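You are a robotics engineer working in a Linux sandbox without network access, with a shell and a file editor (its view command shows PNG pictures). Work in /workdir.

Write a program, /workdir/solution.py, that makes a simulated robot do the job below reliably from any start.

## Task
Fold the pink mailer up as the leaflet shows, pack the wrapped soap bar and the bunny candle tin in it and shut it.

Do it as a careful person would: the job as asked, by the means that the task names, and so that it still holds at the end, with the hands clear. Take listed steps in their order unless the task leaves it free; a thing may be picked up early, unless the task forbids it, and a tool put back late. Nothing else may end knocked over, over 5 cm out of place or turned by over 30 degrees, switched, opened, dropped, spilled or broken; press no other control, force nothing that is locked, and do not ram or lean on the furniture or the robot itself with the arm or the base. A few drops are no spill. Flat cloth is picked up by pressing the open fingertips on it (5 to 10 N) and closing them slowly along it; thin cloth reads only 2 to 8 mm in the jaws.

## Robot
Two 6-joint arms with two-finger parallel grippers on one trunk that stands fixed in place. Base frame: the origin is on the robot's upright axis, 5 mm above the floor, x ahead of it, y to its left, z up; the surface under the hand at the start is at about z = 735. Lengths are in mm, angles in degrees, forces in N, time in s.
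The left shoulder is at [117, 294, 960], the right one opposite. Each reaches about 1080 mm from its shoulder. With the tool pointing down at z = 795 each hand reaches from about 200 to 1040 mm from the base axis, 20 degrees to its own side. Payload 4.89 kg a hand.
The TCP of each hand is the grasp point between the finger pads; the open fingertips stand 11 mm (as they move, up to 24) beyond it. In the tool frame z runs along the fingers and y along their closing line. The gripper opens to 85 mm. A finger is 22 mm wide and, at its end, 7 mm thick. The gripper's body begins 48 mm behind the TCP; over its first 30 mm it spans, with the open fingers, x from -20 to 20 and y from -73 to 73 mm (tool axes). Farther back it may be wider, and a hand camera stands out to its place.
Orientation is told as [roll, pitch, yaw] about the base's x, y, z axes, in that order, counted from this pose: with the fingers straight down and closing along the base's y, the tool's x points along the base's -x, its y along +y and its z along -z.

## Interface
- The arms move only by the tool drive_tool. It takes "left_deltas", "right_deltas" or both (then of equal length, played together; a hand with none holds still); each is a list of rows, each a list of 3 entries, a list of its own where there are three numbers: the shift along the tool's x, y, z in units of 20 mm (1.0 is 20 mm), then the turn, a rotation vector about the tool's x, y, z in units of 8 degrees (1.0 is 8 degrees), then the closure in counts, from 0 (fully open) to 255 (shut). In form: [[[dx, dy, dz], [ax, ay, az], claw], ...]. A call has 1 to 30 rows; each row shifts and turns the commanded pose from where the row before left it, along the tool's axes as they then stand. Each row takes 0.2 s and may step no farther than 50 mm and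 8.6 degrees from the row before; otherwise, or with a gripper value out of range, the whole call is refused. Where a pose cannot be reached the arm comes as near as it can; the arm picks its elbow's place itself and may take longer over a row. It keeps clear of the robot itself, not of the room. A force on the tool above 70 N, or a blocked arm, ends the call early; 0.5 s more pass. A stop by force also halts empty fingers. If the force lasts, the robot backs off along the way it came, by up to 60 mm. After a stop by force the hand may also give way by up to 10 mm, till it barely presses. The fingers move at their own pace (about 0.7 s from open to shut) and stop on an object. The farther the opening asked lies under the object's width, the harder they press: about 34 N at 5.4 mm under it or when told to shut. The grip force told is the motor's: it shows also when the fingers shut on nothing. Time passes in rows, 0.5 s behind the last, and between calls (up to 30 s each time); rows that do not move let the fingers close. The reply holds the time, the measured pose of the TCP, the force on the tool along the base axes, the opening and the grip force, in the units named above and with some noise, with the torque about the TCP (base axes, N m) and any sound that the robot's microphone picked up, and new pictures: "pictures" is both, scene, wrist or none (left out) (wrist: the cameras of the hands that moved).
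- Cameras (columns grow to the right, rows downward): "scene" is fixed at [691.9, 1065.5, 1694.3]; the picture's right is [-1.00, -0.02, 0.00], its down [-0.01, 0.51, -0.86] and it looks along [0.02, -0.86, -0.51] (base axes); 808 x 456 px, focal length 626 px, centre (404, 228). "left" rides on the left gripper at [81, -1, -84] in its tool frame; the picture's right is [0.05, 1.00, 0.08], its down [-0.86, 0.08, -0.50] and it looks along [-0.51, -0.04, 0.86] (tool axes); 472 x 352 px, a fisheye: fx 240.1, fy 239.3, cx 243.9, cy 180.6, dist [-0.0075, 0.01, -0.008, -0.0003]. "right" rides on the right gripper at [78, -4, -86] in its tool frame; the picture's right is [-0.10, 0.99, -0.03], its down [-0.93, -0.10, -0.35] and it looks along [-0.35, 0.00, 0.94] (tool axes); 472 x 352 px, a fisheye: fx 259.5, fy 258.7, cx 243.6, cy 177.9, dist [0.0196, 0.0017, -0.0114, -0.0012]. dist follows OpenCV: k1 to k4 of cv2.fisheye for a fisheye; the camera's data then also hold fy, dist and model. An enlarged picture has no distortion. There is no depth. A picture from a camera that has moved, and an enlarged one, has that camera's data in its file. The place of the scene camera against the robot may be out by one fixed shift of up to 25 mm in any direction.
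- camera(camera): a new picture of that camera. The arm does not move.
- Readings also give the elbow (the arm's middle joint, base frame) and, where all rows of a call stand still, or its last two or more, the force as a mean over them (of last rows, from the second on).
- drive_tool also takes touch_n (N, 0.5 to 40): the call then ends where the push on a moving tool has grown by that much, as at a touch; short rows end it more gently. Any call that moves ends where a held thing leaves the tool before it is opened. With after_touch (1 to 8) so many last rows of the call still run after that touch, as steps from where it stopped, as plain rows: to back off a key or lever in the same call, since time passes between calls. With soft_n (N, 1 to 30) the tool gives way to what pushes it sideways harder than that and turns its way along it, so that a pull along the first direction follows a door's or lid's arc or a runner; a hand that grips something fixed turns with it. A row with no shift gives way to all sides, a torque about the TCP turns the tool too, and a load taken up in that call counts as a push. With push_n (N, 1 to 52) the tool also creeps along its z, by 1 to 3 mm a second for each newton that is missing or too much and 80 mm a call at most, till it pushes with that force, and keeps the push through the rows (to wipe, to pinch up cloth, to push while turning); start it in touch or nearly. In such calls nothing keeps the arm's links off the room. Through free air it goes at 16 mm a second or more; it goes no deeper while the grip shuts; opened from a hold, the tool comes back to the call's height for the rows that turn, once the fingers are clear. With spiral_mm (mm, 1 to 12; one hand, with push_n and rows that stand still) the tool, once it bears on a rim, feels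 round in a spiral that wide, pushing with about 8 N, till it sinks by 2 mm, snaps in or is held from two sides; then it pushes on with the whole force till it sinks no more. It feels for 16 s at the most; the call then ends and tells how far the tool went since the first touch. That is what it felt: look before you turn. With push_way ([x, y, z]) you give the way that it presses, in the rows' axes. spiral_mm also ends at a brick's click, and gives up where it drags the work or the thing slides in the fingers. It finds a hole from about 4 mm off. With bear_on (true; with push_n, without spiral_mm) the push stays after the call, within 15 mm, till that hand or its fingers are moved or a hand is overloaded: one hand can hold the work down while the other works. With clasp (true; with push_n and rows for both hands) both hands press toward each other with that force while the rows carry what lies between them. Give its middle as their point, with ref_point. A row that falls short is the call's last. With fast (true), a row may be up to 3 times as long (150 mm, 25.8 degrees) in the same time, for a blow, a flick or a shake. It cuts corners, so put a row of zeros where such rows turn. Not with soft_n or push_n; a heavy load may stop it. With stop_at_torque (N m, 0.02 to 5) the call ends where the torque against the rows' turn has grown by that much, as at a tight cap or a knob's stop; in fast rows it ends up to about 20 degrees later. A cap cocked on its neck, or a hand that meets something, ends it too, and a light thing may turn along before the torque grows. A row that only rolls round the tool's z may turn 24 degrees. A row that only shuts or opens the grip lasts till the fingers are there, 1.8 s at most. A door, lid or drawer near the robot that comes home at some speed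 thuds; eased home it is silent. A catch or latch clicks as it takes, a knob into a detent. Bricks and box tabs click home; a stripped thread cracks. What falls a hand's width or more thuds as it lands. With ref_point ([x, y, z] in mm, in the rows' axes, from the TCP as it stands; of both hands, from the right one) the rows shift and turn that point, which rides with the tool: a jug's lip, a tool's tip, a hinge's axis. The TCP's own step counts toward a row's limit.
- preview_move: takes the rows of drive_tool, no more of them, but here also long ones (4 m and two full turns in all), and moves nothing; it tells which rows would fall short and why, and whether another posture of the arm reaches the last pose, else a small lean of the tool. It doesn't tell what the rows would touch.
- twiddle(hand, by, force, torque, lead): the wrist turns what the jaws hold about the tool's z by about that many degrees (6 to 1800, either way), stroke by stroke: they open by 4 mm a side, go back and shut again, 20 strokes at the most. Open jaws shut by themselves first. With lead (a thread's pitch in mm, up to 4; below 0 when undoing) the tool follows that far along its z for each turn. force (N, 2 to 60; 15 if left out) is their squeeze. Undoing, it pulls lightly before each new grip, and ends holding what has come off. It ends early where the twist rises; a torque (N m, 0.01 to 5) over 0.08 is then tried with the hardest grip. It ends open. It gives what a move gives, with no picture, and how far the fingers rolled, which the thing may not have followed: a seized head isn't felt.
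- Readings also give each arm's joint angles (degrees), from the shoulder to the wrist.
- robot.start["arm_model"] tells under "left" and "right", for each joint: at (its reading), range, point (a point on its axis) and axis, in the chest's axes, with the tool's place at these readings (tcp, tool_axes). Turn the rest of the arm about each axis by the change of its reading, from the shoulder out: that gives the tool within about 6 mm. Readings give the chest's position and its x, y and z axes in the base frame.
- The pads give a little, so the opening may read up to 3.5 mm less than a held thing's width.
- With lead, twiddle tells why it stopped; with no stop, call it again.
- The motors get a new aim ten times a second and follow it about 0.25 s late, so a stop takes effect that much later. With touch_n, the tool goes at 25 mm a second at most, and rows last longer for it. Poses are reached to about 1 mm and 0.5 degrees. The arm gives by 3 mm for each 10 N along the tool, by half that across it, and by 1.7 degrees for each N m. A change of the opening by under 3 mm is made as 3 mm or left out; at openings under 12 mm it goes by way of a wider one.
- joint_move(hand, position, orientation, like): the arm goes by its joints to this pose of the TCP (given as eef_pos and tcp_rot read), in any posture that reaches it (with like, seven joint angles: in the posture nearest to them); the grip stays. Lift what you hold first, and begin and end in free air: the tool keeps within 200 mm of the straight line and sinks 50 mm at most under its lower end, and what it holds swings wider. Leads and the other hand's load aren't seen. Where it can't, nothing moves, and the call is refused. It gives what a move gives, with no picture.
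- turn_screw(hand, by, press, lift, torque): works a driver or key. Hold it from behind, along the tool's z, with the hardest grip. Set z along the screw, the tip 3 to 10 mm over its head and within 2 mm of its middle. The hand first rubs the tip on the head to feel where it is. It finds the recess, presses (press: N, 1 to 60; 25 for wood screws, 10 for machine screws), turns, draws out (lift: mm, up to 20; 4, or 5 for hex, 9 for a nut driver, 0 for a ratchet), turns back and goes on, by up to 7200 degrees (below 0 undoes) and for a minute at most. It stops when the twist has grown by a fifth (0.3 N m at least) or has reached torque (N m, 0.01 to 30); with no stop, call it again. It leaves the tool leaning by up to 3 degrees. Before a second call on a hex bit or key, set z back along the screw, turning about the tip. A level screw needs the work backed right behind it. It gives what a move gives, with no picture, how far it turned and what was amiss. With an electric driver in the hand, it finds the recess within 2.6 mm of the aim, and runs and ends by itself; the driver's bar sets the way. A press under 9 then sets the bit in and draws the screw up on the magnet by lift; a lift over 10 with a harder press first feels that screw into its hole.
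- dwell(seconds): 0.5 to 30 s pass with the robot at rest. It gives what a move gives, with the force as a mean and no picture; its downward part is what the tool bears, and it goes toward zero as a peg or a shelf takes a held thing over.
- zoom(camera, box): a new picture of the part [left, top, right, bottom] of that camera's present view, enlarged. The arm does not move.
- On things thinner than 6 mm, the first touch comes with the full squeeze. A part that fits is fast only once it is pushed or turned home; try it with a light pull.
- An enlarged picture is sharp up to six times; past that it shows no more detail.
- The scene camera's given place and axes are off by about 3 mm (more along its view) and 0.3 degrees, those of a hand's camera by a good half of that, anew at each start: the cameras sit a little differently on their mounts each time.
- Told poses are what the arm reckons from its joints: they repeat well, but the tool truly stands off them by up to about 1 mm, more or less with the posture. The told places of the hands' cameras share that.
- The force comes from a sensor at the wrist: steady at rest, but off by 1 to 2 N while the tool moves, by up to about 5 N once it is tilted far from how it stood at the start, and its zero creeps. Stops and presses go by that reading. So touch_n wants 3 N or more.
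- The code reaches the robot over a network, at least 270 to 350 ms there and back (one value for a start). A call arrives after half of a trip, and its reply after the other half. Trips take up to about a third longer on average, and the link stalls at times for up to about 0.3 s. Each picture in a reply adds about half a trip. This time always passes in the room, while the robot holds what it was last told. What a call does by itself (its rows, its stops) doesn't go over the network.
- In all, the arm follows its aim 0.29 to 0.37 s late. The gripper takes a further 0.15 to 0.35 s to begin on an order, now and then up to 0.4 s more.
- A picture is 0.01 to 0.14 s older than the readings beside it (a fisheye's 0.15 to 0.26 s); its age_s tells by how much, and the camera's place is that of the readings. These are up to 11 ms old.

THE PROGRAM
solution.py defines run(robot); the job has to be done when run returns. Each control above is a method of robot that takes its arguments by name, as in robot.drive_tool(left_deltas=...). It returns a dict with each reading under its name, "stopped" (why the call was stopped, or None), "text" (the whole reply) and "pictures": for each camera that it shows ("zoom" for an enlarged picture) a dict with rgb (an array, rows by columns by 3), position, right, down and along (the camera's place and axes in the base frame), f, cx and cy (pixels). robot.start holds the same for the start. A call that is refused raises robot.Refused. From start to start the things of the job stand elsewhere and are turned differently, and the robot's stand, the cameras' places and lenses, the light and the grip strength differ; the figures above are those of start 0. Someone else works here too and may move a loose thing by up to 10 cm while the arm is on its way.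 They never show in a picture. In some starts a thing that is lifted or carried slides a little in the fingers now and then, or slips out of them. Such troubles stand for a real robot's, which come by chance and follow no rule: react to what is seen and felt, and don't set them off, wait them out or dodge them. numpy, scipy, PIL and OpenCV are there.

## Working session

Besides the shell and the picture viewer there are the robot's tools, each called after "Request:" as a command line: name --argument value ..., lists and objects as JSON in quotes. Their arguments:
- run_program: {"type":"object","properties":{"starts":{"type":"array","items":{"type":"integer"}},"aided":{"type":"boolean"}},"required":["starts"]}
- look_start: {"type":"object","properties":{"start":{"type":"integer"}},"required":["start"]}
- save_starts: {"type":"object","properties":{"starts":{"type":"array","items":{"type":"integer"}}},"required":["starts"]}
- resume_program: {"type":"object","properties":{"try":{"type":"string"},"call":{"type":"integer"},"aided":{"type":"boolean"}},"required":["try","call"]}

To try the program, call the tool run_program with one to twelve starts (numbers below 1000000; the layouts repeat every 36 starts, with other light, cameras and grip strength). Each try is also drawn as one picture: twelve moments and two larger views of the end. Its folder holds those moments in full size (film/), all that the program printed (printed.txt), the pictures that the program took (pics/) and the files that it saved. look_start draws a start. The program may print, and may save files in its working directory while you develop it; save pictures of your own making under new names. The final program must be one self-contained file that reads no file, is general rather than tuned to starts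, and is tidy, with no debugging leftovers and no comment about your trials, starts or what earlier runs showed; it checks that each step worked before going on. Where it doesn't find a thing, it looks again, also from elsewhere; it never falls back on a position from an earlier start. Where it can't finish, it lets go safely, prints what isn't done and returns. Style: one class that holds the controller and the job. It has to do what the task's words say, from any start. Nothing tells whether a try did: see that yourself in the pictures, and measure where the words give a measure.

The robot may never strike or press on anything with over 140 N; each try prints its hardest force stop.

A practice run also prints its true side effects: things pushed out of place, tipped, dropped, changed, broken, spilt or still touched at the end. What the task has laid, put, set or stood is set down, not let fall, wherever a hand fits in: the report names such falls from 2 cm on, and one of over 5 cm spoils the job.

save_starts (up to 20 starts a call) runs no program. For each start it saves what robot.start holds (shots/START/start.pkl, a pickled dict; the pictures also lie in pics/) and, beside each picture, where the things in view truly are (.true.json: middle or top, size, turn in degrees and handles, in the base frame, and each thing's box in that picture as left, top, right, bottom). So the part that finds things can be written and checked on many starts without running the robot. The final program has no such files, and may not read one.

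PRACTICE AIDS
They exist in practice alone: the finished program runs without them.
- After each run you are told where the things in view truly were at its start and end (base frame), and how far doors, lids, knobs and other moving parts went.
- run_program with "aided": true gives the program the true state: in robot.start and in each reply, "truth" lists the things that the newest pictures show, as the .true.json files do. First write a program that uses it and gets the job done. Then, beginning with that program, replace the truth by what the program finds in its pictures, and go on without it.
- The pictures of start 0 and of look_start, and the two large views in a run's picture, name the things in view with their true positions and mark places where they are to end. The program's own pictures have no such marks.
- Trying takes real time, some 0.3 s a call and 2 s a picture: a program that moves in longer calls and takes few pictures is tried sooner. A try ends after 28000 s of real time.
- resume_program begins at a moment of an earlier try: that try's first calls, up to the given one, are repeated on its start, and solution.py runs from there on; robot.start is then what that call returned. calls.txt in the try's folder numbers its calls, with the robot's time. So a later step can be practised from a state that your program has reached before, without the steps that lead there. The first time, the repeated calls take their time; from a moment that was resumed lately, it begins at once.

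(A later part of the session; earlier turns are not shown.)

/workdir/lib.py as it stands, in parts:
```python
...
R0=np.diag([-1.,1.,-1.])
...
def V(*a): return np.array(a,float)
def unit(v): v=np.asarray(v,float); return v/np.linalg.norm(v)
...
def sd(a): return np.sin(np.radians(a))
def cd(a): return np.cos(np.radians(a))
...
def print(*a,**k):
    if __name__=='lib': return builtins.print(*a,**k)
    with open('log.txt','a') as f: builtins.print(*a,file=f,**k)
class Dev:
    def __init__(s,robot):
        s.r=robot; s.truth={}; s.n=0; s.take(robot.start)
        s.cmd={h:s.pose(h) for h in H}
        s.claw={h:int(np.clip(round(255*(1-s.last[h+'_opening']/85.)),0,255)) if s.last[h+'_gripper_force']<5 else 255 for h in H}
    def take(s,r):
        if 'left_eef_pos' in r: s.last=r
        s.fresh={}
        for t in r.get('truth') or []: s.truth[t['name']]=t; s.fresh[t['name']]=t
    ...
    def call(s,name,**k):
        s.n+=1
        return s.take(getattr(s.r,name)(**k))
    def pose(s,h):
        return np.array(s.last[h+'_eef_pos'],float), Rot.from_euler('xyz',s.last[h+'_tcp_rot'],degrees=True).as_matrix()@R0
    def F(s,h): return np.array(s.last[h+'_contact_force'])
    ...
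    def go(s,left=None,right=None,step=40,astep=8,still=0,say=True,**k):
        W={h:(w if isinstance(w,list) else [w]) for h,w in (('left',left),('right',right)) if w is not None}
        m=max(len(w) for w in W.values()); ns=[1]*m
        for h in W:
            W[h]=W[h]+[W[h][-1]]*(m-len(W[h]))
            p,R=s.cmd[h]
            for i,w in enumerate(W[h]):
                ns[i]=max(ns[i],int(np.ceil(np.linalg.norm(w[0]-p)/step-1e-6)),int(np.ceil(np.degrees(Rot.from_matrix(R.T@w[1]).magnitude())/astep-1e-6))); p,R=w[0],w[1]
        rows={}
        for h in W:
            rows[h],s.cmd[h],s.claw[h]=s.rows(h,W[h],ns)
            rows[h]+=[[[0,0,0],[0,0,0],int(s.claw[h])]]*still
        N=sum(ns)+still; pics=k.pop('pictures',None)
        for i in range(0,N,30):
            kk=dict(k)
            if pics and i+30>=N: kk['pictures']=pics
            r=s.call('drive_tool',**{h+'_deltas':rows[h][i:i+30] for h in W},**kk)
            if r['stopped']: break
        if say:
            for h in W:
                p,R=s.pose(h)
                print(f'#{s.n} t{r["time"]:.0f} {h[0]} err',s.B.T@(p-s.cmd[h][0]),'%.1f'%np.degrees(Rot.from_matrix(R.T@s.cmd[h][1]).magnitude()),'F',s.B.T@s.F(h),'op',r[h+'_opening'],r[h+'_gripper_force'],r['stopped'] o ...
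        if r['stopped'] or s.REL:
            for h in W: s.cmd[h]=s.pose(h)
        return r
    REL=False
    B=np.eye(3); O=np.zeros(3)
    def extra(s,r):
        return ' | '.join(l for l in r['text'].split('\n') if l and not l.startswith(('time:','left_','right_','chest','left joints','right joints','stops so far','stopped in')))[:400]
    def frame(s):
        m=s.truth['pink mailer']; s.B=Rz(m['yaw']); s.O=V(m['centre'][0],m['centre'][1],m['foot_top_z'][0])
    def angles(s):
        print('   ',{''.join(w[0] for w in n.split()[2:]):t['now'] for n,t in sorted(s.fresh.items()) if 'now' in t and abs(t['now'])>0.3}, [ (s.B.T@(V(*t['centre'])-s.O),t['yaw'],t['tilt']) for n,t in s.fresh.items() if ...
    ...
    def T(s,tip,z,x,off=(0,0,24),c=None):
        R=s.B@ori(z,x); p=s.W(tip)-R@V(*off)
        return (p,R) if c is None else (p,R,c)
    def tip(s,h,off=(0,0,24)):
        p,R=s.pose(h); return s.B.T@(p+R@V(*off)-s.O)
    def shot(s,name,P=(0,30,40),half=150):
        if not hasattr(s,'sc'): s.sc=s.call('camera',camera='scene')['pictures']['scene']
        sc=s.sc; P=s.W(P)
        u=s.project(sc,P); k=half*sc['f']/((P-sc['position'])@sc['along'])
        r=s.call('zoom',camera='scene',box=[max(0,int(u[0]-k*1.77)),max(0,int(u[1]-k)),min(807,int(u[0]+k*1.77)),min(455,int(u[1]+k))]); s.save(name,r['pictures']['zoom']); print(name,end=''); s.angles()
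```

```bash
cd /workdir; ./L
```

```text
#1 t5 l err [-71.  -58.5  29.4] 2.5 F [ 0.2  0.3 -0.3] op 85.3 0.0  left hand out of reach, approached as far as the arm can: row 19 (row 19: joint 3 at its end (1 is at the shoulder); short by 19.0 mm and 1.0 degrees)
#1 t5 r err [21.5  3.  21. ] 0.2 F [0.7 0.1 0.4] op 0.0 54.3  left hand out of reach, approached as far as the arm can: row 19 (row 19: joint 3 at its end (1 is at the shoulder); short by 19.0 mm and 1.0 degrees)
#2 t6 l err [-71.1 -56.3  30.3] 2.4 F [0.3 0.3 0. ] op 85.3 0.1  
#2 t6 r err [21.4  3.2 21. ] 0.2 F [0.1 0.4 0.4] op 0.0 54.9  
#3 t9 l err [-70.7 -55.7  30.4] 2.4 F [0.3 0.4 0.3] op 85.3 0.1  
#4 t10 r err [21.6  2.8 20.2] 0.2 F [ 0.5 -0.5  0.2] op 0.0 54.4  
-117 [  56.6 -114.2   20.5] [ 0.4 -0.2  0. ]
#5 t12 r err [21.8  2.6 20.4] 0.2 F [-0.  -0.7  0.1] op 0.0 54.9  
-114 [  56.8 -111.4   20.7] [ 0.3 -0.2  0. ]
#6 t14 r err [22.2  2.3 20.4] 0.2 F [-0.1 -0.7  0.3] op 0.0 54.6  
-113 [  57.2 -110.7   20.7] [ 0.  -0.6  0.1]
#7 t15 r err [21.9  2.9 20.3] 0.2 F [-0.  -0.2  0.1] op 0.0 54.7  
-112 [  57.  -109.1   20.6] [ 0.  -0.6  0.3]
a0    {} [(array([0., 0., 2.]), -88.0, 0)]
#10 t19 r err [21.4  3.  21. ] 0.2 F [-0.1 -0.1 -0.7] op 0.0 54.4  
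a10    {} [(array([0., 0., 2.]), -88.0, 0)]
#12 t22 r err [21.8  2.4 20.9] 0.2 F [-0.  -0.2 -0.1] op 0.0 55.0  
a20    {} [(array([0., 0., 2.]), -88.0, 0)]
#14 t26 r err [21.8  2.4 20.7] 0.2 F [-0.1 -0.2 -0.3] op 0.0 54.0  
a40    {} [(array([0., 0., 2.]), -88.0, 0)]
#16 t28 r err [22.   2.9 20.6] 0.2 F [ 0.   0.2 -0.2] op 0.0 54.9  
r40    {} [(array([0., 0., 2.]), -88.0, 0)]
r40b    {} [(array([0., 0., 2.]), -88.0, 0)]
```

```bash
cd /workdir; python3 - <<'E'
s=open('lib.py').read()
s=s.replace("class Dev:",'''MIR=np.diag([1.,-1.,1.])
LIM=np.array([[-170,170],[-95,112],[2,164],[-66,273],[-170,170],[-175,175]],float)
def ik(h,p,R):
    """joint angles and points (base, elbow, wrist1, wrist2, wrist3) in the usual posture"""
    if h=='right': p=MIR@p; R=MIR@R@MIR
    b=V(60,420,960); w=p-242*R[:,2]-b
    rr=np.hypot(w[0],w[1]); a=np.arctan2(w[1],w[0])+np.arcsin(min(1,134/rr))
    e=V(np.cos(a),np.sin(a),0); n=V(-e[1],e[0],0); z=R[:,2]
    j5=np.arccos(np.clip(-z@n,-1,1)); k=unit(np.cross(z,n))
    w1=w-100*k+134*n; D=np.linalg.norm(w1)
    c=(D*D-425**2-392**2)/(2*425*392); j3=np.arccos(np.clip(c,-1,1))
    j1=np.arctan2(w1@e,w1[2])-np.arctan2(392*np.sin(j3),425+392*np.cos(j3))
    j4=j1+j3+np.arctan2(k[2],k@e)
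    j6=np.arctan2(-k@R[:,1],-k@R[:,0])
    q=np.degrees([-a,j1,j3,j4,j5,j6])
    if c>1: q[2]=817-D
    pts=np.array([b,b+425*(e*np.sin(j1)+V(0,0,np.cos(j1))),b+w1,b+w-100*k,b+w,n])
    return q,(pts@MIR if h=='right' else pts)
class Dev:''')
s=s.replace("            if r['stopped']: break\n","            if 'out of reach' in r['text'] and not r['stopped']: r['stopped']='SHORT'\n            if r['stopped']: break\n")
s=s.replace("            for h in W: s.cmd[h]=s.pose(h)\n","            for h in W: s.cmd[h]=s.pose(h)\n            if r['stopped']=='SHORT': raise Exception('short')\n")
open('lib.py','w').write(s)
E
python3 - <<'E'
from lib import *
for i in (0,1,4):
    s=pickle.load(open(f'shots/{i}/start.pkl','rb'))
    for h in H:
        p,R=V(*s[h+'_eef_pos']),Rot.from_euler('xyz',s[h+'_tcp_rot'],degrees=True).as_matrix()@R0
        q,pts=ik(h,p,R); print(q,s[h+'_joint angles'],pts[1],s[h+'_elbow'])
E
cat > e2.py <<'E'
def run(robot):
    d=Dev(robot); d.frame(); DN=V(0,0,-1)
    zl=V(sd(15),0,-cd(15)); xl=V(-1,0,0)
    hold=lambda z:d.T((0,150,z),DN,(0,-1,0),off=(0,0,11),c=0)
    hold=lambda z:d.T((10,150,z),zl,xl,off=(11,0,11),c=0)
    d.go(left=hold(60),right=d.T((35,-135,60),DN,(0,-1,0),c=255))
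    d.go(left=hold(8),right=d.T((35,-135,6),DN,(0,-1,0)))
    d.go(left=hold(-4),step=3,still=2)
    for y in (-117,-114,-113,-112):
        d.go(right=d.T((35,y,0.3),DN,(0,-1,0),off=(-11,0,24)),still=2); print(y,d.tip('right',(-11,0,24)),d.F('left'))
    d.shot('a0')
    P=lambda a,r=60.5:d.T((35,-51.5-r*cd(a),0.3+r*sd(a)),DN,(0,-1,0),off=(-11,0,24))
    for a0,a1 in ((0,10),(10,20),(20,40)):
        d.go(right=[P(a) for a in np.arange(a0+2,a1+1,2)],still=2); d.shot(f'a{a1}')
    d.go(right=d.T((35,-135,40),DN,(0,-1,0))); d.shot('r40')
    d.call('dwell',seconds=10); d.shot('r40b')
E
cat lib.py e2.py > solution.py
```

```text
[-24.3   7.6 107.4 114.9  90.1 -24.1] [-24.3, 7.6, 0.0, 107.4, 114.9, 90.2, -24.1] [ 110.9  443.  1381.3] [114.0, 436.9, 1381.0]
[-24.9  -2.1 110.7 108.7  90.  -25.1] [-25.0, -2.1, 0.0, 110.7, 108.7, 90.0, -25.2] [  45.7 -413.3 1384.7] [49.1, -407.1, 1384.9]
[-29.3  -1.5 106.3 104.8  90.  -29.4] [-29.3, -1.6, 0.0, 106.3, 104.8, 90.0, -29.4] [  50.2  414.5 1384.9] [52.9, 408.1, 1385.1]
[-34.  -36.9 131.8  94.9  90.  -34. ] [-33.9, -36.9, 0.0, 131.8, 94.9, 90.0, -33.9] [-151.6 -277.2 1299.8] [-148.1, -272.2, 1300.1]
[  0.1   5.4 100.3 105.7  90.    0.2] [0.1, 5.4, 0.0, 100.3, 105.7, 90.0, 0.2] [ 100.1  419.9 1383.1] [99.9, 412.9, 1383.0]
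[ 14.1   6.5  99.6 106.1  90.1  14.1] [14.1, 6.5, 0.0, 99.6, 106.2, 90.1, 14.1] [ 106.7 -408.3 1382.3] [105.0, -402.0, 1382.1]
```

Request:
run_program --starts '[4]' --aided true

```text
start 4: the program ran to its end; ended at 37 s after 19 calls; force stops 0; side effects: gift mailer back is still touched; gift mailer lid is still touched; picture: runs/007_start4/film.png
truly, at the start (base frame, mm): pink mailer middle [591.0, 77.0, 732.0], turned -81.0 degrees; wrapped soap bar middle [876.0, -35.0, 742.0], turned -132.0 degrees; pink mailer inside top [595.0, 78.0, 734.0], turned -81.0 degrees; bunny candle tin middle [723.0, 304.0, 740.0], turned 104.0 degrees; pink mailer left inner wall middle [560.0, 268.0, 732.0], turned to -0.0 degrees (shut 90.0, open 0.0); pink mailer left wall top middle [565.0, 235.0, 732.0], turned to -0.0 degrees (shut 90.0, open 0.0); pink mailer left outer wall middle [571.0, 200.0, 732.0], turned to -0.0 degrees (shut 90.0, open 0.0); pink mailer right inner wall middle [622.0, -114.0, 732.0], turned to -0.0 degrees (shut 90.0, open 0.0); pink mailer right wall top middle [616.0, -81.0, 732.0], turned to -0.0 degrees (shut 90.0, open 0.0); pink mailer right front ear middle [528.0, -47.0, 732.0], turned to -0.0 degrees (shut 90.0, open 0.0); pink mailer left back ear middle [653.0, 201.0, 732.0], turned to 0.0 degrees (shut 90.0, open 0.0); pink mailer right outer wall middle [611.0, -46.0, 732.0], turned to -0.0 degrees (shut 90.0, open 0.0); pink mailer left front ear middle [492.0, 175.0, 732.0], turned to -0.0 degrees (shut 90.0, open 0.0); pink mailer left lid wing middle [736.0, 207.0, 732.0], turned to 0.0 degrees (shut 90.0, open 0.0); striped carousel roof middle [556.0, 483.0, 753.0], turned -97.0 degrees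; pink mailer right back ear middle [689.0, -21.0, 732.0], turned to 0.0 degrees (shut 90.0, open 0.0)
truly, at the end (base frame, mm): pink mailer middle [593.0, 77.0, 732.0], turned -81.0 degrees; wrapped soap bar middle [876.0, -35.0, 742.0], turned -132.0 degrees; pink mailer inside top [596.0, 78.0, 734.0], turned -81.0 degrees; bunny candle tin middle [723.0, 304.0, 740.0], turned 104.0 degrees; pink mailer lid middle [755.0, 104.0, 732.0], turned to 0.0 degrees (shut 90.0, open 0.0); pink mailer back wall middle [675.0, 90.0, 732.0], turned to -0.0 degrees (shut 90.0, open 0.0); pink mailer right lid wing middle [772.0, 0.0, 732.0], turned to 0.0 degrees (shut 90.0, open 0.0); pink mailer front wall middle [511.0, 64.0, 733.0], turned to 1.0 degrees (shut 90.0, open 0.0); pink mailer tuck flap middle [832.0, 116.0, 732.0], turned to 0.0 degrees (shut 90.0, open 0.0); pink mailer right front ear middle [530.0, -47.0, 733.0], turned to -0.0 degrees (shut 90.0, open 0.0); pink mailer right back ear middle [691.0, -21.0, 732.0], turned to 0.0 degrees (shut 90.0, open 0.0); pink mailer left lid wing middle [738.0, 207.0, 732.0], turned to 0.0 degrees (shut 90.0, open 0.0); pink mailer left back ear middle [655.0, 201.0, 732.0], turned to 0.0 degrees (shut 90.0, open 0.0); pink mailer left front ear middle [494.0, 175.0, 733.0], turned to -0.0 degrees (shut 90.0, open 0.0); pink mailer right outer wall middle [613.0, -46.0, 732.0], turned to 0.0 degrees (shut 90.0, open 0.0); pink mailer right wall top middle [618.0, -81.0, 732.0], turned to -0.0 degrees (shut 90.0, open 0.0)
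truly, parts that move: pink mailer left inner wall turns from 90 (shut) to 0 (open) degrees: -0 at the start, -0 to -0 on the way, -0 at the end; pink mailer left wall top turns from 90 (shut) to 0 (open) degrees: -0 at the start, -0 to -0 on the way, -0 at the end; pink mailer left outer wall turns from 90 (shut) to 0 (open) degrees: -0 at the start, -0 to -0 on the way, -0 at the end; pink mailer right inner wall turns from 90 (shut) to 0 (open) degrees: -0 at the start, -0 to -0 on the way, -0 at the end; pink mailer right wall top turns from 90 (shut) to 0 (open) degrees: -0 at the start, -0 to -0 on the way, -0 at the end; pink mailer right front ear turns from 90 (shut) to 0 (open) degrees: -0 at the start, -0 to -0 on the way, -0 at the end; pink mailer left back ear turns from 90 (shut) to 0 (open) degrees: 0 at the start, 0 to 0 on the way, 0 at the end; pink mailer right outer wall turns from 90 (shut) to 0 (open) degrees: -0 at the start, -0 to -0 on the way, 0 at the end
```

```bash
cd /workdir; ./L
```

```text
#1 t3 l err [0.2 0.2 0. ] 0.4 F [ 0.2 -0.  -0.7] op 85.3 0.1  
#1 t3 r err [-0.3 -0.1  0.1] 0.3 F [0.2 0.2 0.3] op 0.0 55.9  
#2 t4 l err [ 0.2  0.1 -0.3] 0.2 F [ 0.4 -0.5 -0.2] op 85.3 0.1  
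#2 t4 r err [-0.2  0.2 -0.4] 0.1 F [0.5 0.  0.5] op 0.0 56.0  
#3 t7 l err [0.5 0.3 6.4] 0.4 F [-1.5 -3.5 12. ] op 85.5 1.0  
#4 t8 r err [-0.1  0.3  0. ] 0.1 F [ 0.3 -0.6  0.3] op 0.0 55.6  
-117 [  34.9 -116.7    0.3] [-3.7  0.8 11.9]
#5 t10 r err [ 0.2 -0.4  0.3] 0.1 F [ 0.8 -2.4  0.4] op 0.0 60.4  
-114 [  35.2 -114.4    0.6] [-3.4  0.5 11.7]
#6 t12 r err [ 0.1 -1.2  0.3] 0.3 F [ 2.6 -5.8  1.3] op 0.0 59.8  
-113 [  35.2 -114.3    0.6] [-3.3  0.9 11.5]
#7 t13 r err [ 0.2 -2.3  0.3] 0.2 F [-0.  -6.7  1.1] op 0.0 59.8  
-112 [  35.3 -114.3    0.6] [-3.3  0.7 11.5]
a0    {} [(array([0., 0., 1.]), -81.0, 0)]
#10 t16 r err [ 0.2 -2.5 -0.8] 0.4 F [ 0.5 -8.1  0.2] op 0.0 60.1  
a10    {'bw': 2.8, 'fw': 0.8} [(array([0., 0., 4.]), -81.0, 3)]
#12 t19 r err [0.1 0.4 0.2] 0.1 F [ 0.8 -0.2  0. ] op 0.0 55.6  
a20    {'fw': 1.0} [(array([0.3, 2. , 1. ]), -81.0, 0)]
#14 t23 r err [-0.   0.3  0.1] 0.1 F [ 0.4 -0.5 -0.3] op 0.0 56.1  
a40    {'fw': 1.0} [(array([0.3, 2. , 1. ]), -81.0, 0)]
#16 t25 r err [ 0.4 -0.4  0. ] 0.2 F [ 0.2  0.2 -0.1] op 0.0 56.0  
r40    {'fw': 1.0} [(array([0.3, 2. , 1. ]), -81.0, 0)]
r40b    {'fw': 1.0} [(array([0.3, 2. , 1. ]), -81.0, 0)]
```

```bash
cd /workdir; cat > e2.py <<'E'
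def run(robot):
    d=Dev(robot); d.frame(); DN=V(0,0,-1)
    zl=V(0,-sd(20),-cd(20)); xl=V(0,1,0)
    zl=V(sd(30),0,-cd(30)); xl=V(-1,0,0)
    hold=lambda z:d.T((0,35,z),zl,xl,off=(11,0,24),c=255)
    d.go(left=hold(60),right=d.T((22,-135,60),DN,(0,-1,0),c=255))
    d.go(left=hold(8),right=d.T((22,-135,6),DN,(0,-1,0)))
    d.go(left=hold(-7),step=3,still=2)
    for y in (-117,-112):
        d.go(right=d.T((22,y,0.3),DN,(0,-1,0),off=(-11,0,24)),still=2); print(y,d.tip('right',(-11,0,24)),d.F('left'))
    P=lambda a,r=60.5:d.T((22,-51.5-r*cd(a),0.3+r*sd(a)),DN,(0,-1,0),off=(-11,0,24))
    for a0,a1 in ((0,10),(10,20),(20,40)):
        d.go(right=[P(a) for a in np.arange(a0+2,a1+1,2)],still=2); d.shot(f'a{a1}')
    d.go(right=d.T((22,-135,40),DN,(0,-1,0))); d.shot('r40')
    d.call('dwell',seconds=10); d.shot('r40b')
    zr=V(0,sd(45),-cd(45))
    # push with the leading tip edge on the outer face
    def Q(a,r=50,gap=0):
        t=min(a-10,45); t=max(90-a+5,30)
        return d.T((40,-51.5-r*cd(a)-(1.5+gap)*sd(a),1.5+r*sd(a)-(1.5+gap)*cd(a)),V(0,sd(t),-cd(t)),(0,-1,0),off=(-11,0,24))
    d.go(right=d.T((40,-135,3),DN,(0,-1,0)))
    d.go(right=[d.T((40,-100,5),DN,(0,-1,0),off=(-11,0,24)),d.T((40,-70,30),DN,(0,-1,0),off=(-11,0,24))],step=5,still=3); d.shot('p70')
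    for a in (90,110,130,150):
        S=lambda a,r=50:d.T((40,-51.5-r*cd(a)-1.5*sd(a),1.5+r*sd(a)-1.5*cd(a)),V(-0.2,sd(20),-cd(20)),(0,-1,0),off=(-11,0,24))
        d.go(right=[S(b) for b in range(80,a+1,5)],still=6); d.shot(f'p{a}')
        d.go(right=[S(b) for b in range(a,50,-10)]+[d.T((40,-140,40),DN,(0,-1,0))],still=3); d.shot(f'r{a}')
        d.call('dwell',seconds=10); d.shot(f'r{a}b')
E
cat lib.py e2.py > solution.py
```

```text
(no output)
```

Request:
run_program --starts '[4]' --aided true

```text
start 4: the program ran to its end; ended at 121 s after 43 calls; force stops 0; side effects: gift mailer is still touched; picture: runs/008_start4/film.png
truly, at the start (base frame, mm): pink mailer middle [591.0, 77.0, 732.0], turned -81.0 degrees; wrapped soap bar middle [876.0, -35.0, 742.0], turned -132.0 degrees; pink mailer inside top [595.0, 78.0, 734.0], turned -81.0 degrees; bunny candle tin middle [723.0, 304.0, 740.0], turned 104.0 degrees; pink mailer left inner wall middle [560.0, 268.0, 732.0], turned to -0.0 degrees (shut 90.0, open 0.0); pink mailer left wall top middle [565.0, 235.0, 732.0], turned to -0.0 degrees (shut 90.0, open 0.0); pink mailer left outer wall middle [571.0, 200.0, 732.0], turned to -0.0 degrees (shut 90.0, open 0.0); pink mailer right inner wall middle [622.0, -114.0, 732.0], turned to -0.0 degrees (shut 90.0, open 0.0); pink mailer right wall top middle [616.0, -81.0, 732.0], turned to -0.0 degrees (shut 90.0, open 0.0); pink mailer right front ear middle [528.0, -47.0, 732.0], turned to -0.0 degrees (shut 90.0, open 0.0); pink mailer left back ear middle [653.0, 201.0, 732.0], turned to 0.0 degrees (shut 90.0, open 0.0); pink mailer right outer wall middle [611.0, -46.0, 732.0], turned to -0.0 degrees (shut 90.0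, open 0.0); pink mailer left front ear middle [492.0, 175.0, 732.0], turned to -0.0 degrees (shut 90.0, open 0.0); pink mailer left lid wing middle [736.0, 207.0, 732.0], turned to 0.0 degrees (shut 90.0, open 0.0); striped carousel roof middle [556.0, 483.0, 753.0], turned -97.0 degrees; pink mailer right back ear middle [689.0, -21.0, 732.0], turned to 0.0 degrees (shut 90.0, open 0.0)
truly, at the end (base frame, mm): pink mailer middle [592.0, 77.0, 732.0], turned -81.0 degrees; wrapped soap bar middle [876.0, -35.0, 742.0], turned -132.0 degrees; pink mailer inside top [595.0, 77.0, 734.0], turned -81.0 degrees; bunny candle tin middle [723.0, 304.0, 740.0], turned 104.0 degrees; pink mailer back wall middle [674.0, 90.0, 732.0], turned to 0.0 degrees (shut 90.0, open 0.0); pink mailer front wall middle [510.0, 64.0, 733.0], turned to 1.1 degrees (shut 90.0, open 0.0); pink mailer right front ear middle [529.0, -47.0, 733.0], turned to -0.0 degrees (shut 90.0, open 0.0); pink mailer left back ear middle [654.0, 201.0, 732.0], turned to 0.0 degrees (shut 90.0, open 0.0); pink mailer right back ear middle [690.0, -21.0, 732.0], turned to 0.0 degrees (shut 90.0, open 0.0); pink mailer left outer wall middle [572.0, 200.0, 732.0], turned to 0.0 degrees (shut 90.0, open 0.0); pink mailer lid middle [754.0, 103.0, 732.0], turned to -0.0 degrees (shut 90.0, open 0.0); pink mailer right outer wall middle [612.0, -47.0, 732.0], turned to 0.0 degrees (shut 90.0, open 0.0); pink mailer left front ear middle [493.0, 175.0, 733.0], turned to -0.0 degrees (shut 90.0, open 0.0); pink mailer left wall top middle [566.0, 235.0, 732.0], turned to -0.0 degrees (shut 90.0, open 0.0); pink mailer left lid wing middle [737.0, 207.0, 732.0], turned to -0.0 degrees (shut 90.0, open 0.0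); pink mailer right wall top middle [617.0, -81.0, 732.0], turned to -0.0 degrees (shut 90.0, open 0.0)
truly, parts that move: pink mailer left inner wall turns from 90 (shut) to 0 (open) degrees: -0 at the start, -0 to -0 on the way, -0 at the end; pink mailer left wall top turns from 90 (shut) to 0 (open) degrees: -0 at the start, -0 to -0 on the way, -0 at the end; pink mailer left outer wall turns from 90 (shut) to 0 (open) degrees: -0 at the start, -0 to -0 on the way, 0 at the end; pink mailer right inner wall turns from 90 (shut) to 0 (open) degrees: -0 at the start, -0 to -0 on the way, -0 at the end; pink mailer right wall top turns from 90 (shut) to 0 (open) degrees: -0 at the start, -0 to -0 on the way, -0 at the end; pink mailer right front ear turns from 90 (shut) to 0 (open) degrees: -0 at the start, -0 to -0 on the way, -0 at the end; pink mailer left back ear turns from 90 (shut) to 0 (open) degrees: 0 at the start, 0 to 0 on the way, 0 at the end; pink mailer right outer wall turns from 90 (shut) to 0 (open) degrees: -0 at the start, -0 to -0 on the way, 0 at the end
```

```bash
cd /workdir; ./L
```

```text
#1 t3 l err [-0.3  0.1  0.3] 0.1 F [ 0.1 -0.  -0.9] op 0.0 56.4  
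#1 t3 r err [-0.4 -0.1  0.1] 0.2 F [0.6 0.3 0.5] op 0.0 55.9  
#2 t5 l err [-0.   0.3  0.1] 0.1 F [ 0.4 -0.2 -0.8] op 0.0 55.6  
#2 t5 r err [-0.3  0.1  0.4] 0.2 F [ 0.4 -0.2  0.2] op 0.0 56.3  
#3 t7 l err [-0.5  0.1  9.1] 0.4 F [-1.4 -5.4 20.1] op 0.0 59.8  
#4 t9 r err [ 0.  -0.1  0.1] 0.2 F [-0.  -0.2  1. ] op 0.0 56.1  
-117 [  22.  -117.1    0.4] [-5.5  0.3 20.3]
#5 t10 r err [-0.4 -2.2  0.4] 0.5 F [ 1.1 -5.4  1.1] op 0.0 59.5  
-112 [  21.6 -114.4    0.6] [-5.   0.4 20.1]
#6 t12 r err [-0.4 -0.3 -0. ] 0.2 F [ 0.1  0.1 -0.4] op 0.0 55.7  
a10    {'fw': 1.2} [(array([0., 0., 1.]), -81.0, 0)]
#9 t16 r err [ 0.  -0.4  0.5] 0.2 F [ 0.5 -0.1 -0.1] op 0.0 56.2  
a20    {'fw': 1.2} [(array([0., 0., 1.]), -81.0, 0)]
#11 t20 r err [-0.2 -0.   0.2] 0.2 F [ 0.  -0.5 -0.2] op 0.0 56.2  
a40    {'fw': 1.2} [(array([0., 0., 1.]), -81.0, 0)]
#13 t22 r err [ 0.  -0.2 -0.3] 0.3 F [0.6 0.6 0.4] op 0.0 56.1  
r40    {'fw': 1.2} [(array([0., 0., 1.]), -81.0, 0)]
r40b    {'fw': 1.1} [(array([0., 0., 1.]), -81.0, 0)]
#17 t35 r err [-0.1  0.   0. ] 0.2 F [ 0.3 -0.   0.3] op 0.0 56.1  
#18 t39 r err [-0.5 -0.4 -0.2] 0.2 F [ 0.1 -0.5 -0.1] op 0.0 56.6  
p70    {'fw': 1.1} [(array([0., 0., 1.]), -81.0, 0)]
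#20 t43 r err [ 0.4 -0.5  0.2] 0.2 F [ 1.4 -0.6 -0.9] op 0.0 55.8  
p90    {'fw': 1.1} [(array([0., 0., 1.]), -81.0, 0)]
#22 t46 r err [-0.4 -0.4 -0.1] 0.2 F [0.2 0.4 0.3] op 0.0 56.3  
r90    {'fw': 1.1} [(array([0., 0., 1.]), -81.0, 0)]
r90b    {'fw': 1.1} [(array([0., 0., 1.]), -81.0, 0)]
#26 t62 r err [-0.3 -1.   0.4] 0.2 F [ 1.6 -0.9 -1.2] op 0.0 55.7  
p110    {'fw': 1.1} [(array([0., 0., 1.]), -81.0, 0)]
#28 t66 r err [-0.4 -0.7  0.1] 0.2 F [0.2 0.2 0.4] op 0.0 56.0  
r110    {'fw': 1.1} [(array([0., 0., 1.]), -81.0, 0)]
r110b    {'fw': 1.1} [(array([0., 0., 1.]), -81.0, 0)]
#32 t83 r err [-0.4 -0.4  0.1] 0.2 F [ 1.3 -0.2 -0.7] op 0.0 56.0  
p130    {'fw': 1.1} [(array([0., 0., 1.]), -81.0, 0)]
#34 t87 r err [-0.3 -0.2 -0.1] 0.2 F [ 0.4 -0.3  0.2] op 0.0 55.9  
r130    {'fw': 1.1} [(array([0., 0., 1.]), -81.0, 0)]
r130b    {'fw': 1.1} [(array([0., 0., 1.]), -81.0, 0)]
#38 t105 r err [-0.3 -0.2  0.6] 0.1 F [ 1.9 -0.6 -0.7] op 0.0 56.0  
p150    {'fw': 1.1} [(array([0., 0., 1.]), -81.0, 0)]
#40 t110 r err [-0.7 -0.4  0.4] 0.2 F [0.1 0.5 0.3] op 0.0 56.4  
r150    {'fw': 1.1} [(array([0., 0., 1.]), -81.0, 0)]
r150b    {'fw': 1.1} [(array([0.2, 1. , 1. ]), -81.0, 0)]
```

```bash
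cd /workdir; python3 - <<'E'
s=open('lib.py').read()
s=s.replace("r['stopped'] or '',s.extra(r))","r['stopped'] or '',s.extra(r),s.ang())")
s=s.replace("    def angles(s):","""    def ang(s):
        return ' '.join(''.join(w[0] for w in n.split()[2:])+'=%.1f'%t['now'] for n,t in sorted(s.fresh.items()) if 'now' in t and abs(t['now'])>0.3)+''.join(' @%s y%d t%d'%(s.B.T@(V(*t['centre'])-s.O),t['yaw'],t['tilt']) for n,t in s.fresh.items() if n=='pink mailer')
    def angles(s): print('  ',s.ang())
    def angles0(s):""")
s=s.replace(",'%.1f'%np.degrees(Rot.from_matrix(R.T@s.cmd[h][1]).magnitude())","").replace("'op',r[h+'_opening'],r[h+'_gripper_force'],","'op',r[h+'_opening'],")
open('lib.py','w').write(s)
E
cat > e2.py <<'E'
def run(robot):
    d=Dev(robot); d.frame(); DN=V(0,0,-1)
    zl=V(sd(30),0,-cd(30)); xl=V(-1,0,0)
    hold=lambda z:d.T((0,35,z),zl,xl,off=(11,0,24),c=255)
    d.go(left=hold(60),right=d.T((22,-135,60),DN,(0,-1,0),c=255))
    d.go(left=hold(8),right=d.T((22,-135,6),DN,(0,-1,0)))
    d.go(left=hold(-7),step=3,still=2); d.shot('a')
    def probe(xy,z,x,off):
        d.go(right=d.T((*xy,25),z,x,off),say=0); d.go(right=d.T((*xy,4),z,x,off),say=0); d.go(right=d.T((*xy,-4),z,x,off),step=3,still=2,say=0)
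        print('probe',xy,z,x,d.tip('right',off),d.F('right')); t=d.tip('right',off)[2]; d.go(right=d.T((*xy,25),z,x,off),say=0); return t
    z0=probe((40,-135),DN,(0,-1,0),(0,0,24)); probe((60,-95),DN,(0,-1,0),(0,0,24))
    for t in (15,30,45):
        probe((40,-145),V(0,sd(t),-cd(t)),(0,-1,0),(11,0,24))
    for t in (15,30,45):
        probe((40,-145),V(-sd(t),0,-cd(t)),(0,-1,0),(0,-7,24))
    def trial(z,x,off,h,r,X=25):
        print('trial',z,x,off,h,r)
        d.go(right=d.T((X,-125,20),z,x,off),say=0); d.go(right=d.T((X,-120,z0+h),z,x,off),say=0,step=10)
        P=lambda a:d.T((X,-51.5-r*cd(a),z0+h+r*sd(a)),z,x,off)
        for a in (0,1,2,3,4,6,8,12):
            d.go(right=P(a),step=3,still=2)
        d.go(right=d.T((X,-135,20),z,x,off))
        d.go(right=[d.T((60,-100,30),DN,(0,-1,0)),d.T((60,-100,1),DN,(0,-1,0)),d.T((60,-100,1),DN,(0,-1,0)),d.T((60,-100,30),DN,(0,-1,0))],step=10)
    trial(DN,(0,-1,0),(-11,0,24),-0.3,59.5)
    trial(DN,(1,0,0),(0,-7,24),-0.3,59.5)
E
cat lib.py e2.py > solution.py
```

```text
(no output)
```

Request:
run_program --starts '[4]' --aided true

```text
start 4: the program ran to its end; ended at 102 s after 61 calls; force stops 0; side effects: gift mailer is still touched; picture: runs/009_start4/film.png
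truly, at the start (base frame, mm): pink mailer middle [591.0, 77.0, 732.0], turned -81.0 degrees; wrapped soap bar middle [876.0, -35.0, 742.0], turned -132.0 degrees; pink mailer inside top [595.0, 78.0, 734.0], turned -81.0 degrees; bunny candle tin middle [723.0, 304.0, 740.0], turned 104.0 degrees; pink mailer left inner wall middle [560.0, 268.0, 732.0], turned to -0.0 degrees (shut 90.0, open 0.0); pink mailer left wall top middle [565.0, 235.0, 732.0], turned to -0.0 degrees (shut 90.0, open 0.0); pink mailer left outer wall middle [571.0, 200.0, 732.0], turned to -0.0 degrees (shut 90.0, open 0.0); pink mailer right inner wall middle [622.0, -114.0, 732.0], turned to -0.0 degrees (shut 90.0, open 0.0); pink mailer right wall top middle [616.0, -81.0, 732.0], turned to -0.0 degrees (shut 90.0, open 0.0); pink mailer right front ear middle [528.0, -47.0, 732.0], turned to -0.0 degrees (shut 90.0, open 0.0); pink mailer left back ear middle [653.0, 201.0, 732.0], turned to 0.0 degrees (shut 90.0, open 0.0); pink mailer right outer wall middle [611.0, -46.0, 732.0], turned to -0.0 degrees (shut 90.0, open 0.0); pink mailer left front ear middle [492.0, 175.0, 732.0], turned to -0.0 degrees (shut 90.0, open 0.0); pink mailer left lid wing middle [736.0, 207.0, 732.0], turned to 0.0 degrees (shut 90.0, open 0.0); striped carousel roof middle [556.0, 483.0, 753.0], turned -97.0 degrees; pink mailer right back ear middle [689.0, -21.0, 732.0], turned to 0.0 degrees (shut 90.0, open 0.0)
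truly, at the end (base frame, mm): pink mailer middle [592.0, 77.0, 732.0], turned -81.0 degrees; wrapped soap bar middle [876.0, -35.0, 742.0], turned -132.0 degrees; pink mailer inside top [596.0, 77.0, 734.0], turned -81.0 degrees; bunny candle tin middle [723.0, 304.0, 740.0], turned 104.0 degrees; pink mailer back wall middle [674.0, 90.0, 732.0], turned to 0.0 degrees (shut 90.0, open 0.0); pink mailer right front ear middle [529.0, -47.0, 732.0], turned to 0.0 degrees (shut 90.0, open 0.0); pink mailer front wall middle [510.0, 64.0, 732.0], turned to -0.0 degrees (shut 90.0, open 0.0); pink mailer left back ear middle [654.0, 201.0, 732.0], turned to 0.0 degrees (shut 90.0, open 0.0); pink mailer right back ear middle [690.0, -21.0, 732.0], turned to 0.0 degrees (shut 90.0, open 0.0); pink mailer left outer wall middle [572.0, 200.0, 732.0], turned to 0.0 degrees (shut 90.0, open 0.0); pink mailer right outer wall middle [612.0, -47.0, 732.0], turned to 0.0 degrees (shut 90.0, open 0.0); pink mailer lid middle [754.0, 103.0, 732.0], turned to -0.0 degrees (shut 90.0, open 0.0); pink mailer right wall top middle [618.0, -81.0, 732.0], turned to -0.0 degrees (shut 90.0, open 0.0); pink mailer left front ear middle [493.0, 175.0, 732.0], turned to 0.0 degrees (shut 90.0, open 0.0); pink mailer left wall top middle [566.0, 235.0, 732.0], turned to -0.0 degrees (shut 90.0, open 0.0); pink mailer left lid wing middle [737.0, 207.0, 732.0], turned to -0.0 degrees (shut 90.0, open 0.0)
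truly, parts that move: pink mailer left inner wall turns from 90 (shut) to 0 (open) degrees: -0 at the start, -0 to -0 on the way, -0 at the end; pink mailer left wall top turns from 90 (shut) to 0 (open) degrees: -0 at the start, -0 to -0 on the way, -0 at the end; pink mailer left outer wall turns from 90 (shut) to 0 (open) degrees: -0 at the start, -0 to -0 on the way, 0 at the end; pink mailer right inner wall turns from 90 (shut) to 0 (open) degrees: -0 at the start, -0 to -0 on the way, -0 at the end; pink mailer right wall top turns from 90 (shut) to 0 (open) degrees: -0 at the start, -0 to -0 on the way, -0 at the end; pink mailer right front ear turns from 90 (shut) to 0 (open) degrees: -0 at the start, -0 to -0 on the way, 0 at the end; pink mailer left back ear turns from 90 (shut) to 0 (open) degrees: 0 at the start, 0 to 0 on the way, 0 at the end; pink mailer right outer wall turns from 90 (shut) to 0 (open) degrees: -0 at the start, -0 to -0 on the way, 0 at the end
```

```bash
cd /workdir; ./L
```

```text
#1 t3 l err [-0.2 -0.1  0.1] F [ 0.2 -0.1 -1.5] op 0.0    @[0. 0. 1.] y-81 t0
#1 t3 r err [-0.5  0.2  0.7] F [-0.   0.4  0.7] op 0.0    @[0. 0. 1.] y-81 t0
#2 t4 l err [-0.1  0.3 -0.1] F [ 0.4 -0.3 -1.3] op 0.0    @[0. 0. 1.] y-81 t0
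#2 t4 r err [-0.3  0.5 -0.3] F [0.2 0.3 1. ] op 0.0    @[0. 0. 1.] y-81 t0
#3 t7 l err [-0.5  0.2  9.1] F [-1.1 -4.7 20.5] op 0.0    @[0. 0. 1.] y-81 t0
a    @[0. 0. 1.] y-81 t0
probe (40, -135) [ 0.  0. -1.] (0, -1, 0) [  39.5 -135.    -0.5] [-1.2 -2.   7.7]
probe (60, -95) [ 0.  0. -1.] (0, -1, 0) [ 59.8 -95.    2.3] [-3.1 -2.8 16.1]
probe (40, -145) [ 0.   0.3 -1. ] (0, -1, 0) [  39.8 -145.    -0.3] [-0.1 -2.5  8.3]
probe (40, -145) [ 0.   0.5 -0.9] (0, -1, 0) [  39.8 -145.    -0.1] [ 1.1 -2.4  6.3]
probe (40, -145) [ 0.   0.7 -0.7] (0, -1, 0) [  40.4 -145.2   -0.1] [ 0.4 -3.3  6.8]
probe (40, -145) [-0.3  0.  -1. ] (0, -1, 0) [  39.9 -145.4   -1.2] [-3.8 -4.   8. ]
probe (40, -145) [-0.5  0.  -0.9] (0, -1, 0) [  39.6 -144.9   -2.1] [-1.  -2.2  8.1]
probe (40, -145) [-0.7  0.  -0.7] (0, -1, 0) [  39.2 -144.5   -2.4] [-1.7 -3.2  9.1]
trial [ 0.  0. -1.] (0, -1, 0) (-11, 0, 24) -0.3 59.5
#40 t62 r err [-0.9 -2.7  0.4] F [  0.9 -10.1   4.6] op 0.0    @[0. 0. 1.] y-81 t0
#41 t63 r err [-0.9 -2.6 -0.6] F [  1.9 -11.    2.5] op 0.0    @[0. 0. 1.] y-81 t0
#42 t65 r err [-0.9 -2.5 -1.7] F [ 1.4 -9.9  0.1] op 0.0    @[0. 0. 1.] y-81 t0
#43 t66 r err [-0.8 -2.7 -1.5] F [ 0.3 -7.5 -0.4] op 0.0   fw=1.0 @[0. 0. 1.] y-81 t0
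#44 t68 r err [-0.7 -2.8 -1.8] F [ 1.6 -9.7 -0.5] op 0.0   fw=1.6 @[0. 0. 1.] y-81 t0
#45 t69 r err [-0.7 -2.8 -2.4] F [ 1.2 -9.5 -0.9] op 0.0   fw=3.0 @[0. 0. 1.] y-81 t0
#46 t71 r err [-1.1 -2.7 -2.5] F [ 1.3 -8.9 -0.8] op 0.0   fw=4.8 @[0. 0. 1.] y-81 t0
#47 t73 r err [-0.8 -2.9 -2.8] F [ 0.7 -8.3 -1.7] op 0.0   fw=8.5 @[0. 0. 1.] y-81 t0
#48 t74 r err [-1.1  0.4 -0.9] F [ 0.   0.3 -0.1] op 0.0    @[0. 0. 1.] y-81 t0
#49 t78 r err [-0.9  0.4 -0.4] F [ 0.   0.  -0.2] op 0.0    @[0. 0. 1.] y-81 t0
trial [ 0.  0. -1.] (1, 0, 0) (0, -7, 24) -0.3 59.5
#52 t85 r err [-0.8 -0.9  0.5] F [ 0.2 -5.8  4.3] op 0.0    @[0.2 1.  1. ] y-81 t0
#53 t86 r err [-0.8 -1.  -0.5] F [-1.3 -4.9  1.5] op 0.0    @[0.2 1.  1. ] y-81 t0
#54 t88 r err [-0.7 -1.  -1.2] F [-1.4 -4.1 -0.3] op 0.0    @[0.2 1.  1. ] y-81 t0
#55 t90 r err [-0.5 -1.1 -1.1] F [-1.3 -4.3  0. ] op 0.0   fw=1.5 @[0.2 1.  1. ] y-81 t0
#56 t91 r err [-0.8 -0.9 -1.2] F [ 0.1 -6.4 -0.5] op 0.0   fw=2.4 @[0.2 1.  1. ] y-81 t0
#57 t93 r err [-0.8 -1.  -1.3] F [-1.  -4.8 -1.1] op 0.0   fw=4.1 @[0.2 1.  1. ] y-81 t0
#58 t94 r err [-0.5 -1.  -1.8] F [ 0.7 -6.1 -1.3] op 0.0   fw=5.6 @[0.2 1.  1. ] y-81 t0
#59 t96 r err [-0.7 -1.3 -2.4] F [-0.1 -4.4 -1.8] op 0.0   fw=8.8 @[0.2 1.  1. ] y-81 t0
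#60 t97 r err [-0.8  1.2 -0.4] F [0.4 0.4 0.1] op 0.0    @[0.2 1.  1. ] y-81 t0
#61 t102 r err [-0.4  1.1 -0.5] F [ 0.7 -0.3 -0.6] op 0.0    @[0.2 1.  1. ] y-81 t0
```

```bash
cd /workdir; cat > e2.py <<'E'
def run(robot):
    d=Dev(robot); d.frame(); DN=V(0,0,-1)
    z0=-0.5; X=25; z=DN; x=(0,-1,0); off=(-11,0,24); h=0; r=59.5
    d.go(right=d.T((X,-125,20),z,x,off),say=0); d.go(right=d.T((X,-120,z0+h),z,x,off),say=0,step=10)
    P=lambda a:d.T((X,-51.5-r*cd(a),z0+h+r*sd(a)),z,x,off)
    d.go(right=P(0),step=3,still=2)
    for a0,a1 in ((0,10),(10,20),(20,30),(30,40),(40,50)):
        d.go(right=[P(a) for a in np.arange(a0+2,a1+1,2)],still=3)
    d.shot('a50')
    d.go(right=[d.T((X,y,44),z,x,off) for y in (-94,)],still=4)
    d.go(right=d.T((22,-135,44),DN,(0,-1,0)),still=4); d.shot('r50')
    d.call('dwell',seconds=10); d.angles()
    d.go(right=d.T((40,-135,1),DN,(0,-1,0)))
    d.go(right=[d.T((40,-108,1),DN,(0,-1,0),off=(-11,0,24)),d.T((40,-95,20),DN,(0,-1,0),off=(-11,0,24)),d.T((40,-75,45),DN,(0,-1,0),off=(-11,0,24))],step=5,still=4); d.shot('p70')
    for a in (90,110,130,150):
        S=lambda a,r=50:d.T((40,-51.5-r*cd(a)-1.5*sd(a),1.5+r*sd(a)-1.5*cd(a)),V(-0.2,sd(20),-cd(20)),(0,-1,0),off=(-11,0,24))
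        d.go(right=[S(b) for b in range(70,a+1,5)],still=6); d.shot(f'p{a}')
        d.go(right=[S(b) for b in range(a,40,-10)]+[d.T((40,-140,35),DN,(0,-1,0))],still=4); d.shot(f'r{a}')
        d.call('dwell',seconds=10); d.angles()
E
cat lib.py e2.py > solution.py
```

```text
(no output)
```

Request:
resume_program --try "009_start4" --call 61 --aided true

```text
start 4: the program ran to its end; ended at 226 s after 37 calls; force stops 0; side effects: gift mailer is still touched; picture: runs/010_start4/film.png
truly, at the start (base frame, mm): pink mailer middle [591.0, 77.0, 732.0], turned -81.0 degrees; wrapped soap bar middle [876.0, -35.0, 742.0], turned -132.0 degrees; pink mailer inside top [595.0, 78.0, 734.0], turned -81.0 degrees; bunny candle tin middle [723.0, 304.0, 740.0], turned 104.0 degrees; pink mailer left inner wall middle [560.0, 268.0, 732.0], turned to -0.0 degrees (shut 90.0, open 0.0); pink mailer left wall top middle [565.0, 235.0, 732.0], turned to -0.0 degrees (shut 90.0, open 0.0); pink mailer left outer wall middle [571.0, 200.0, 732.0], turned to -0.0 degrees (shut 90.0, open 0.0); pink mailer right inner wall middle [622.0, -114.0, 732.0], turned to -0.0 degrees (shut 90.0, open 0.0); pink mailer right wall top middle [616.0, -81.0, 732.0], turned to -0.0 degrees (shut 90.0, open 0.0); pink mailer right front ear middle [528.0, -47.0, 732.0], turned to -0.0 degrees (shut 90.0, open 0.0); pink mailer left back ear middle [653.0, 201.0, 732.0], turned to 0.0 degrees (shut 90.0, open 0.0); pink mailer right outer wall middle [611.0, -46.0, 732.0], turned to -0.0 degrees (shut 90.0, open 0.0); pink mailer left front ear middle [492.0, 175.0, 732.0], turned to -0.0 degrees (shut 90.0, open 0.0); pink mailer left lid wing middle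 [736.0, 207.0, 732.0], turned to 0.0 degrees (shut 90.0, open 0.0); striped carousel roof middle [556.0, 483.0, 753.0], turned -97.0 degrees; pink mailer right back ear middle [689.0, -21.0, 732.0], turned to 0.0 degrees (shut 90.0, open 0.0)
truly, at the end (base frame, mm): pink mailer middle [595.0, 76.0, 732.0], turned -80.0 degrees; wrapped soap bar middle [876.0, -35.0, 742.0], turned -132.0 degrees; pink mailer inside top [599.0, 77.0, 734.0], turned -80.0 degrees; bunny candle tin middle [723.0, 304.0, 740.0], turned 104.0 degrees; pink mailer back wall middle [676.0, 91.0, 732.0], turned to 0.0 degrees (shut 90.0, open 0.0); pink mailer front wall middle [513.0, 61.0, 732.0], turned to 0.1 degrees (shut 90.0, open 0.0); pink mailer right front ear middle [535.0, -49.0, 732.0], turned to 0.0 degrees (shut 90.0, open 0.0); pink mailer left back ear middle [655.0, 202.0, 732.0], turned to 0.0 degrees (shut 90.0, open 0.0); pink mailer right back ear middle [695.0, -20.0, 732.0], turned to 0.0 degrees (shut 90.0, open 0.0); pink mailer left outer wall middle [572.0, 199.0, 732.0], turned to 0.1 degrees (shut 90.0, open 0.0); pink mailer lid middle [756.0, 106.0, 732.0], turned to -0.0 degrees (shut 90.0, open 0.0); pink mailer right outer wall middle [617.0, -47.0, 732.0], turned to 0.0 degrees (shut 90.0, open 0.0); pink mailer left front ear middle [494.0, 172.0, 732.0], turned to 0.0 degrees (shut 90.0, open 0.0); pink mailer left wall top middle [566.0, 234.0, 732.0], turned to -0.0 degrees (shut 90.0, open 0.0); pink mailer right wall top middle [623.0, -81.0, 732.0], turned to -0.0 degrees (shut 90.0, open 0.0); pink mailer left lid wing middle [737.0, 209.0, 732.0], turned to 0.0 degrees (shut 90.0, open 0.0)
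truly, parts that move: pink mailer left inner wall turns from 90 (shut) to 0 (open) degrees: -0 at the start, -0 to -0 on the way, -0 at the end; pink mailer left wall top turns from 90 (shut) to 0 (open) degrees: -0 at the start, -0 to -0 on the way, -0 at the end; pink mailer left outer wall turns from 90 (shut) to 0 (open) degrees: -0 at the start, -0 to 0.1 on the way, 0.1 at the end; pink mailer right inner wall turns from 90 (shut) to 0 (open) degrees: -0 at the start, -0 to -0 on the way, -0 at the end; pink mailer right wall top turns from 90 (shut) to 0 (open) degrees: -0 at the start, -0 to -0 on the way, -0 at the end; pink mailer right front ear turns from 90 (shut) to 0 (open) degrees: -0 at the start, -0 to -0 on the way, 0 at the end; pink mailer left back ear turns from 90 (shut) to 0 (open) degrees: 0 at the start, 0 to 0 on the way, 0 at the end; pink mailer right outer wall turns from 90 (shut) to 0 (open) degrees: -0 at the start, -0 to -0 on the way, 0 at the end
```

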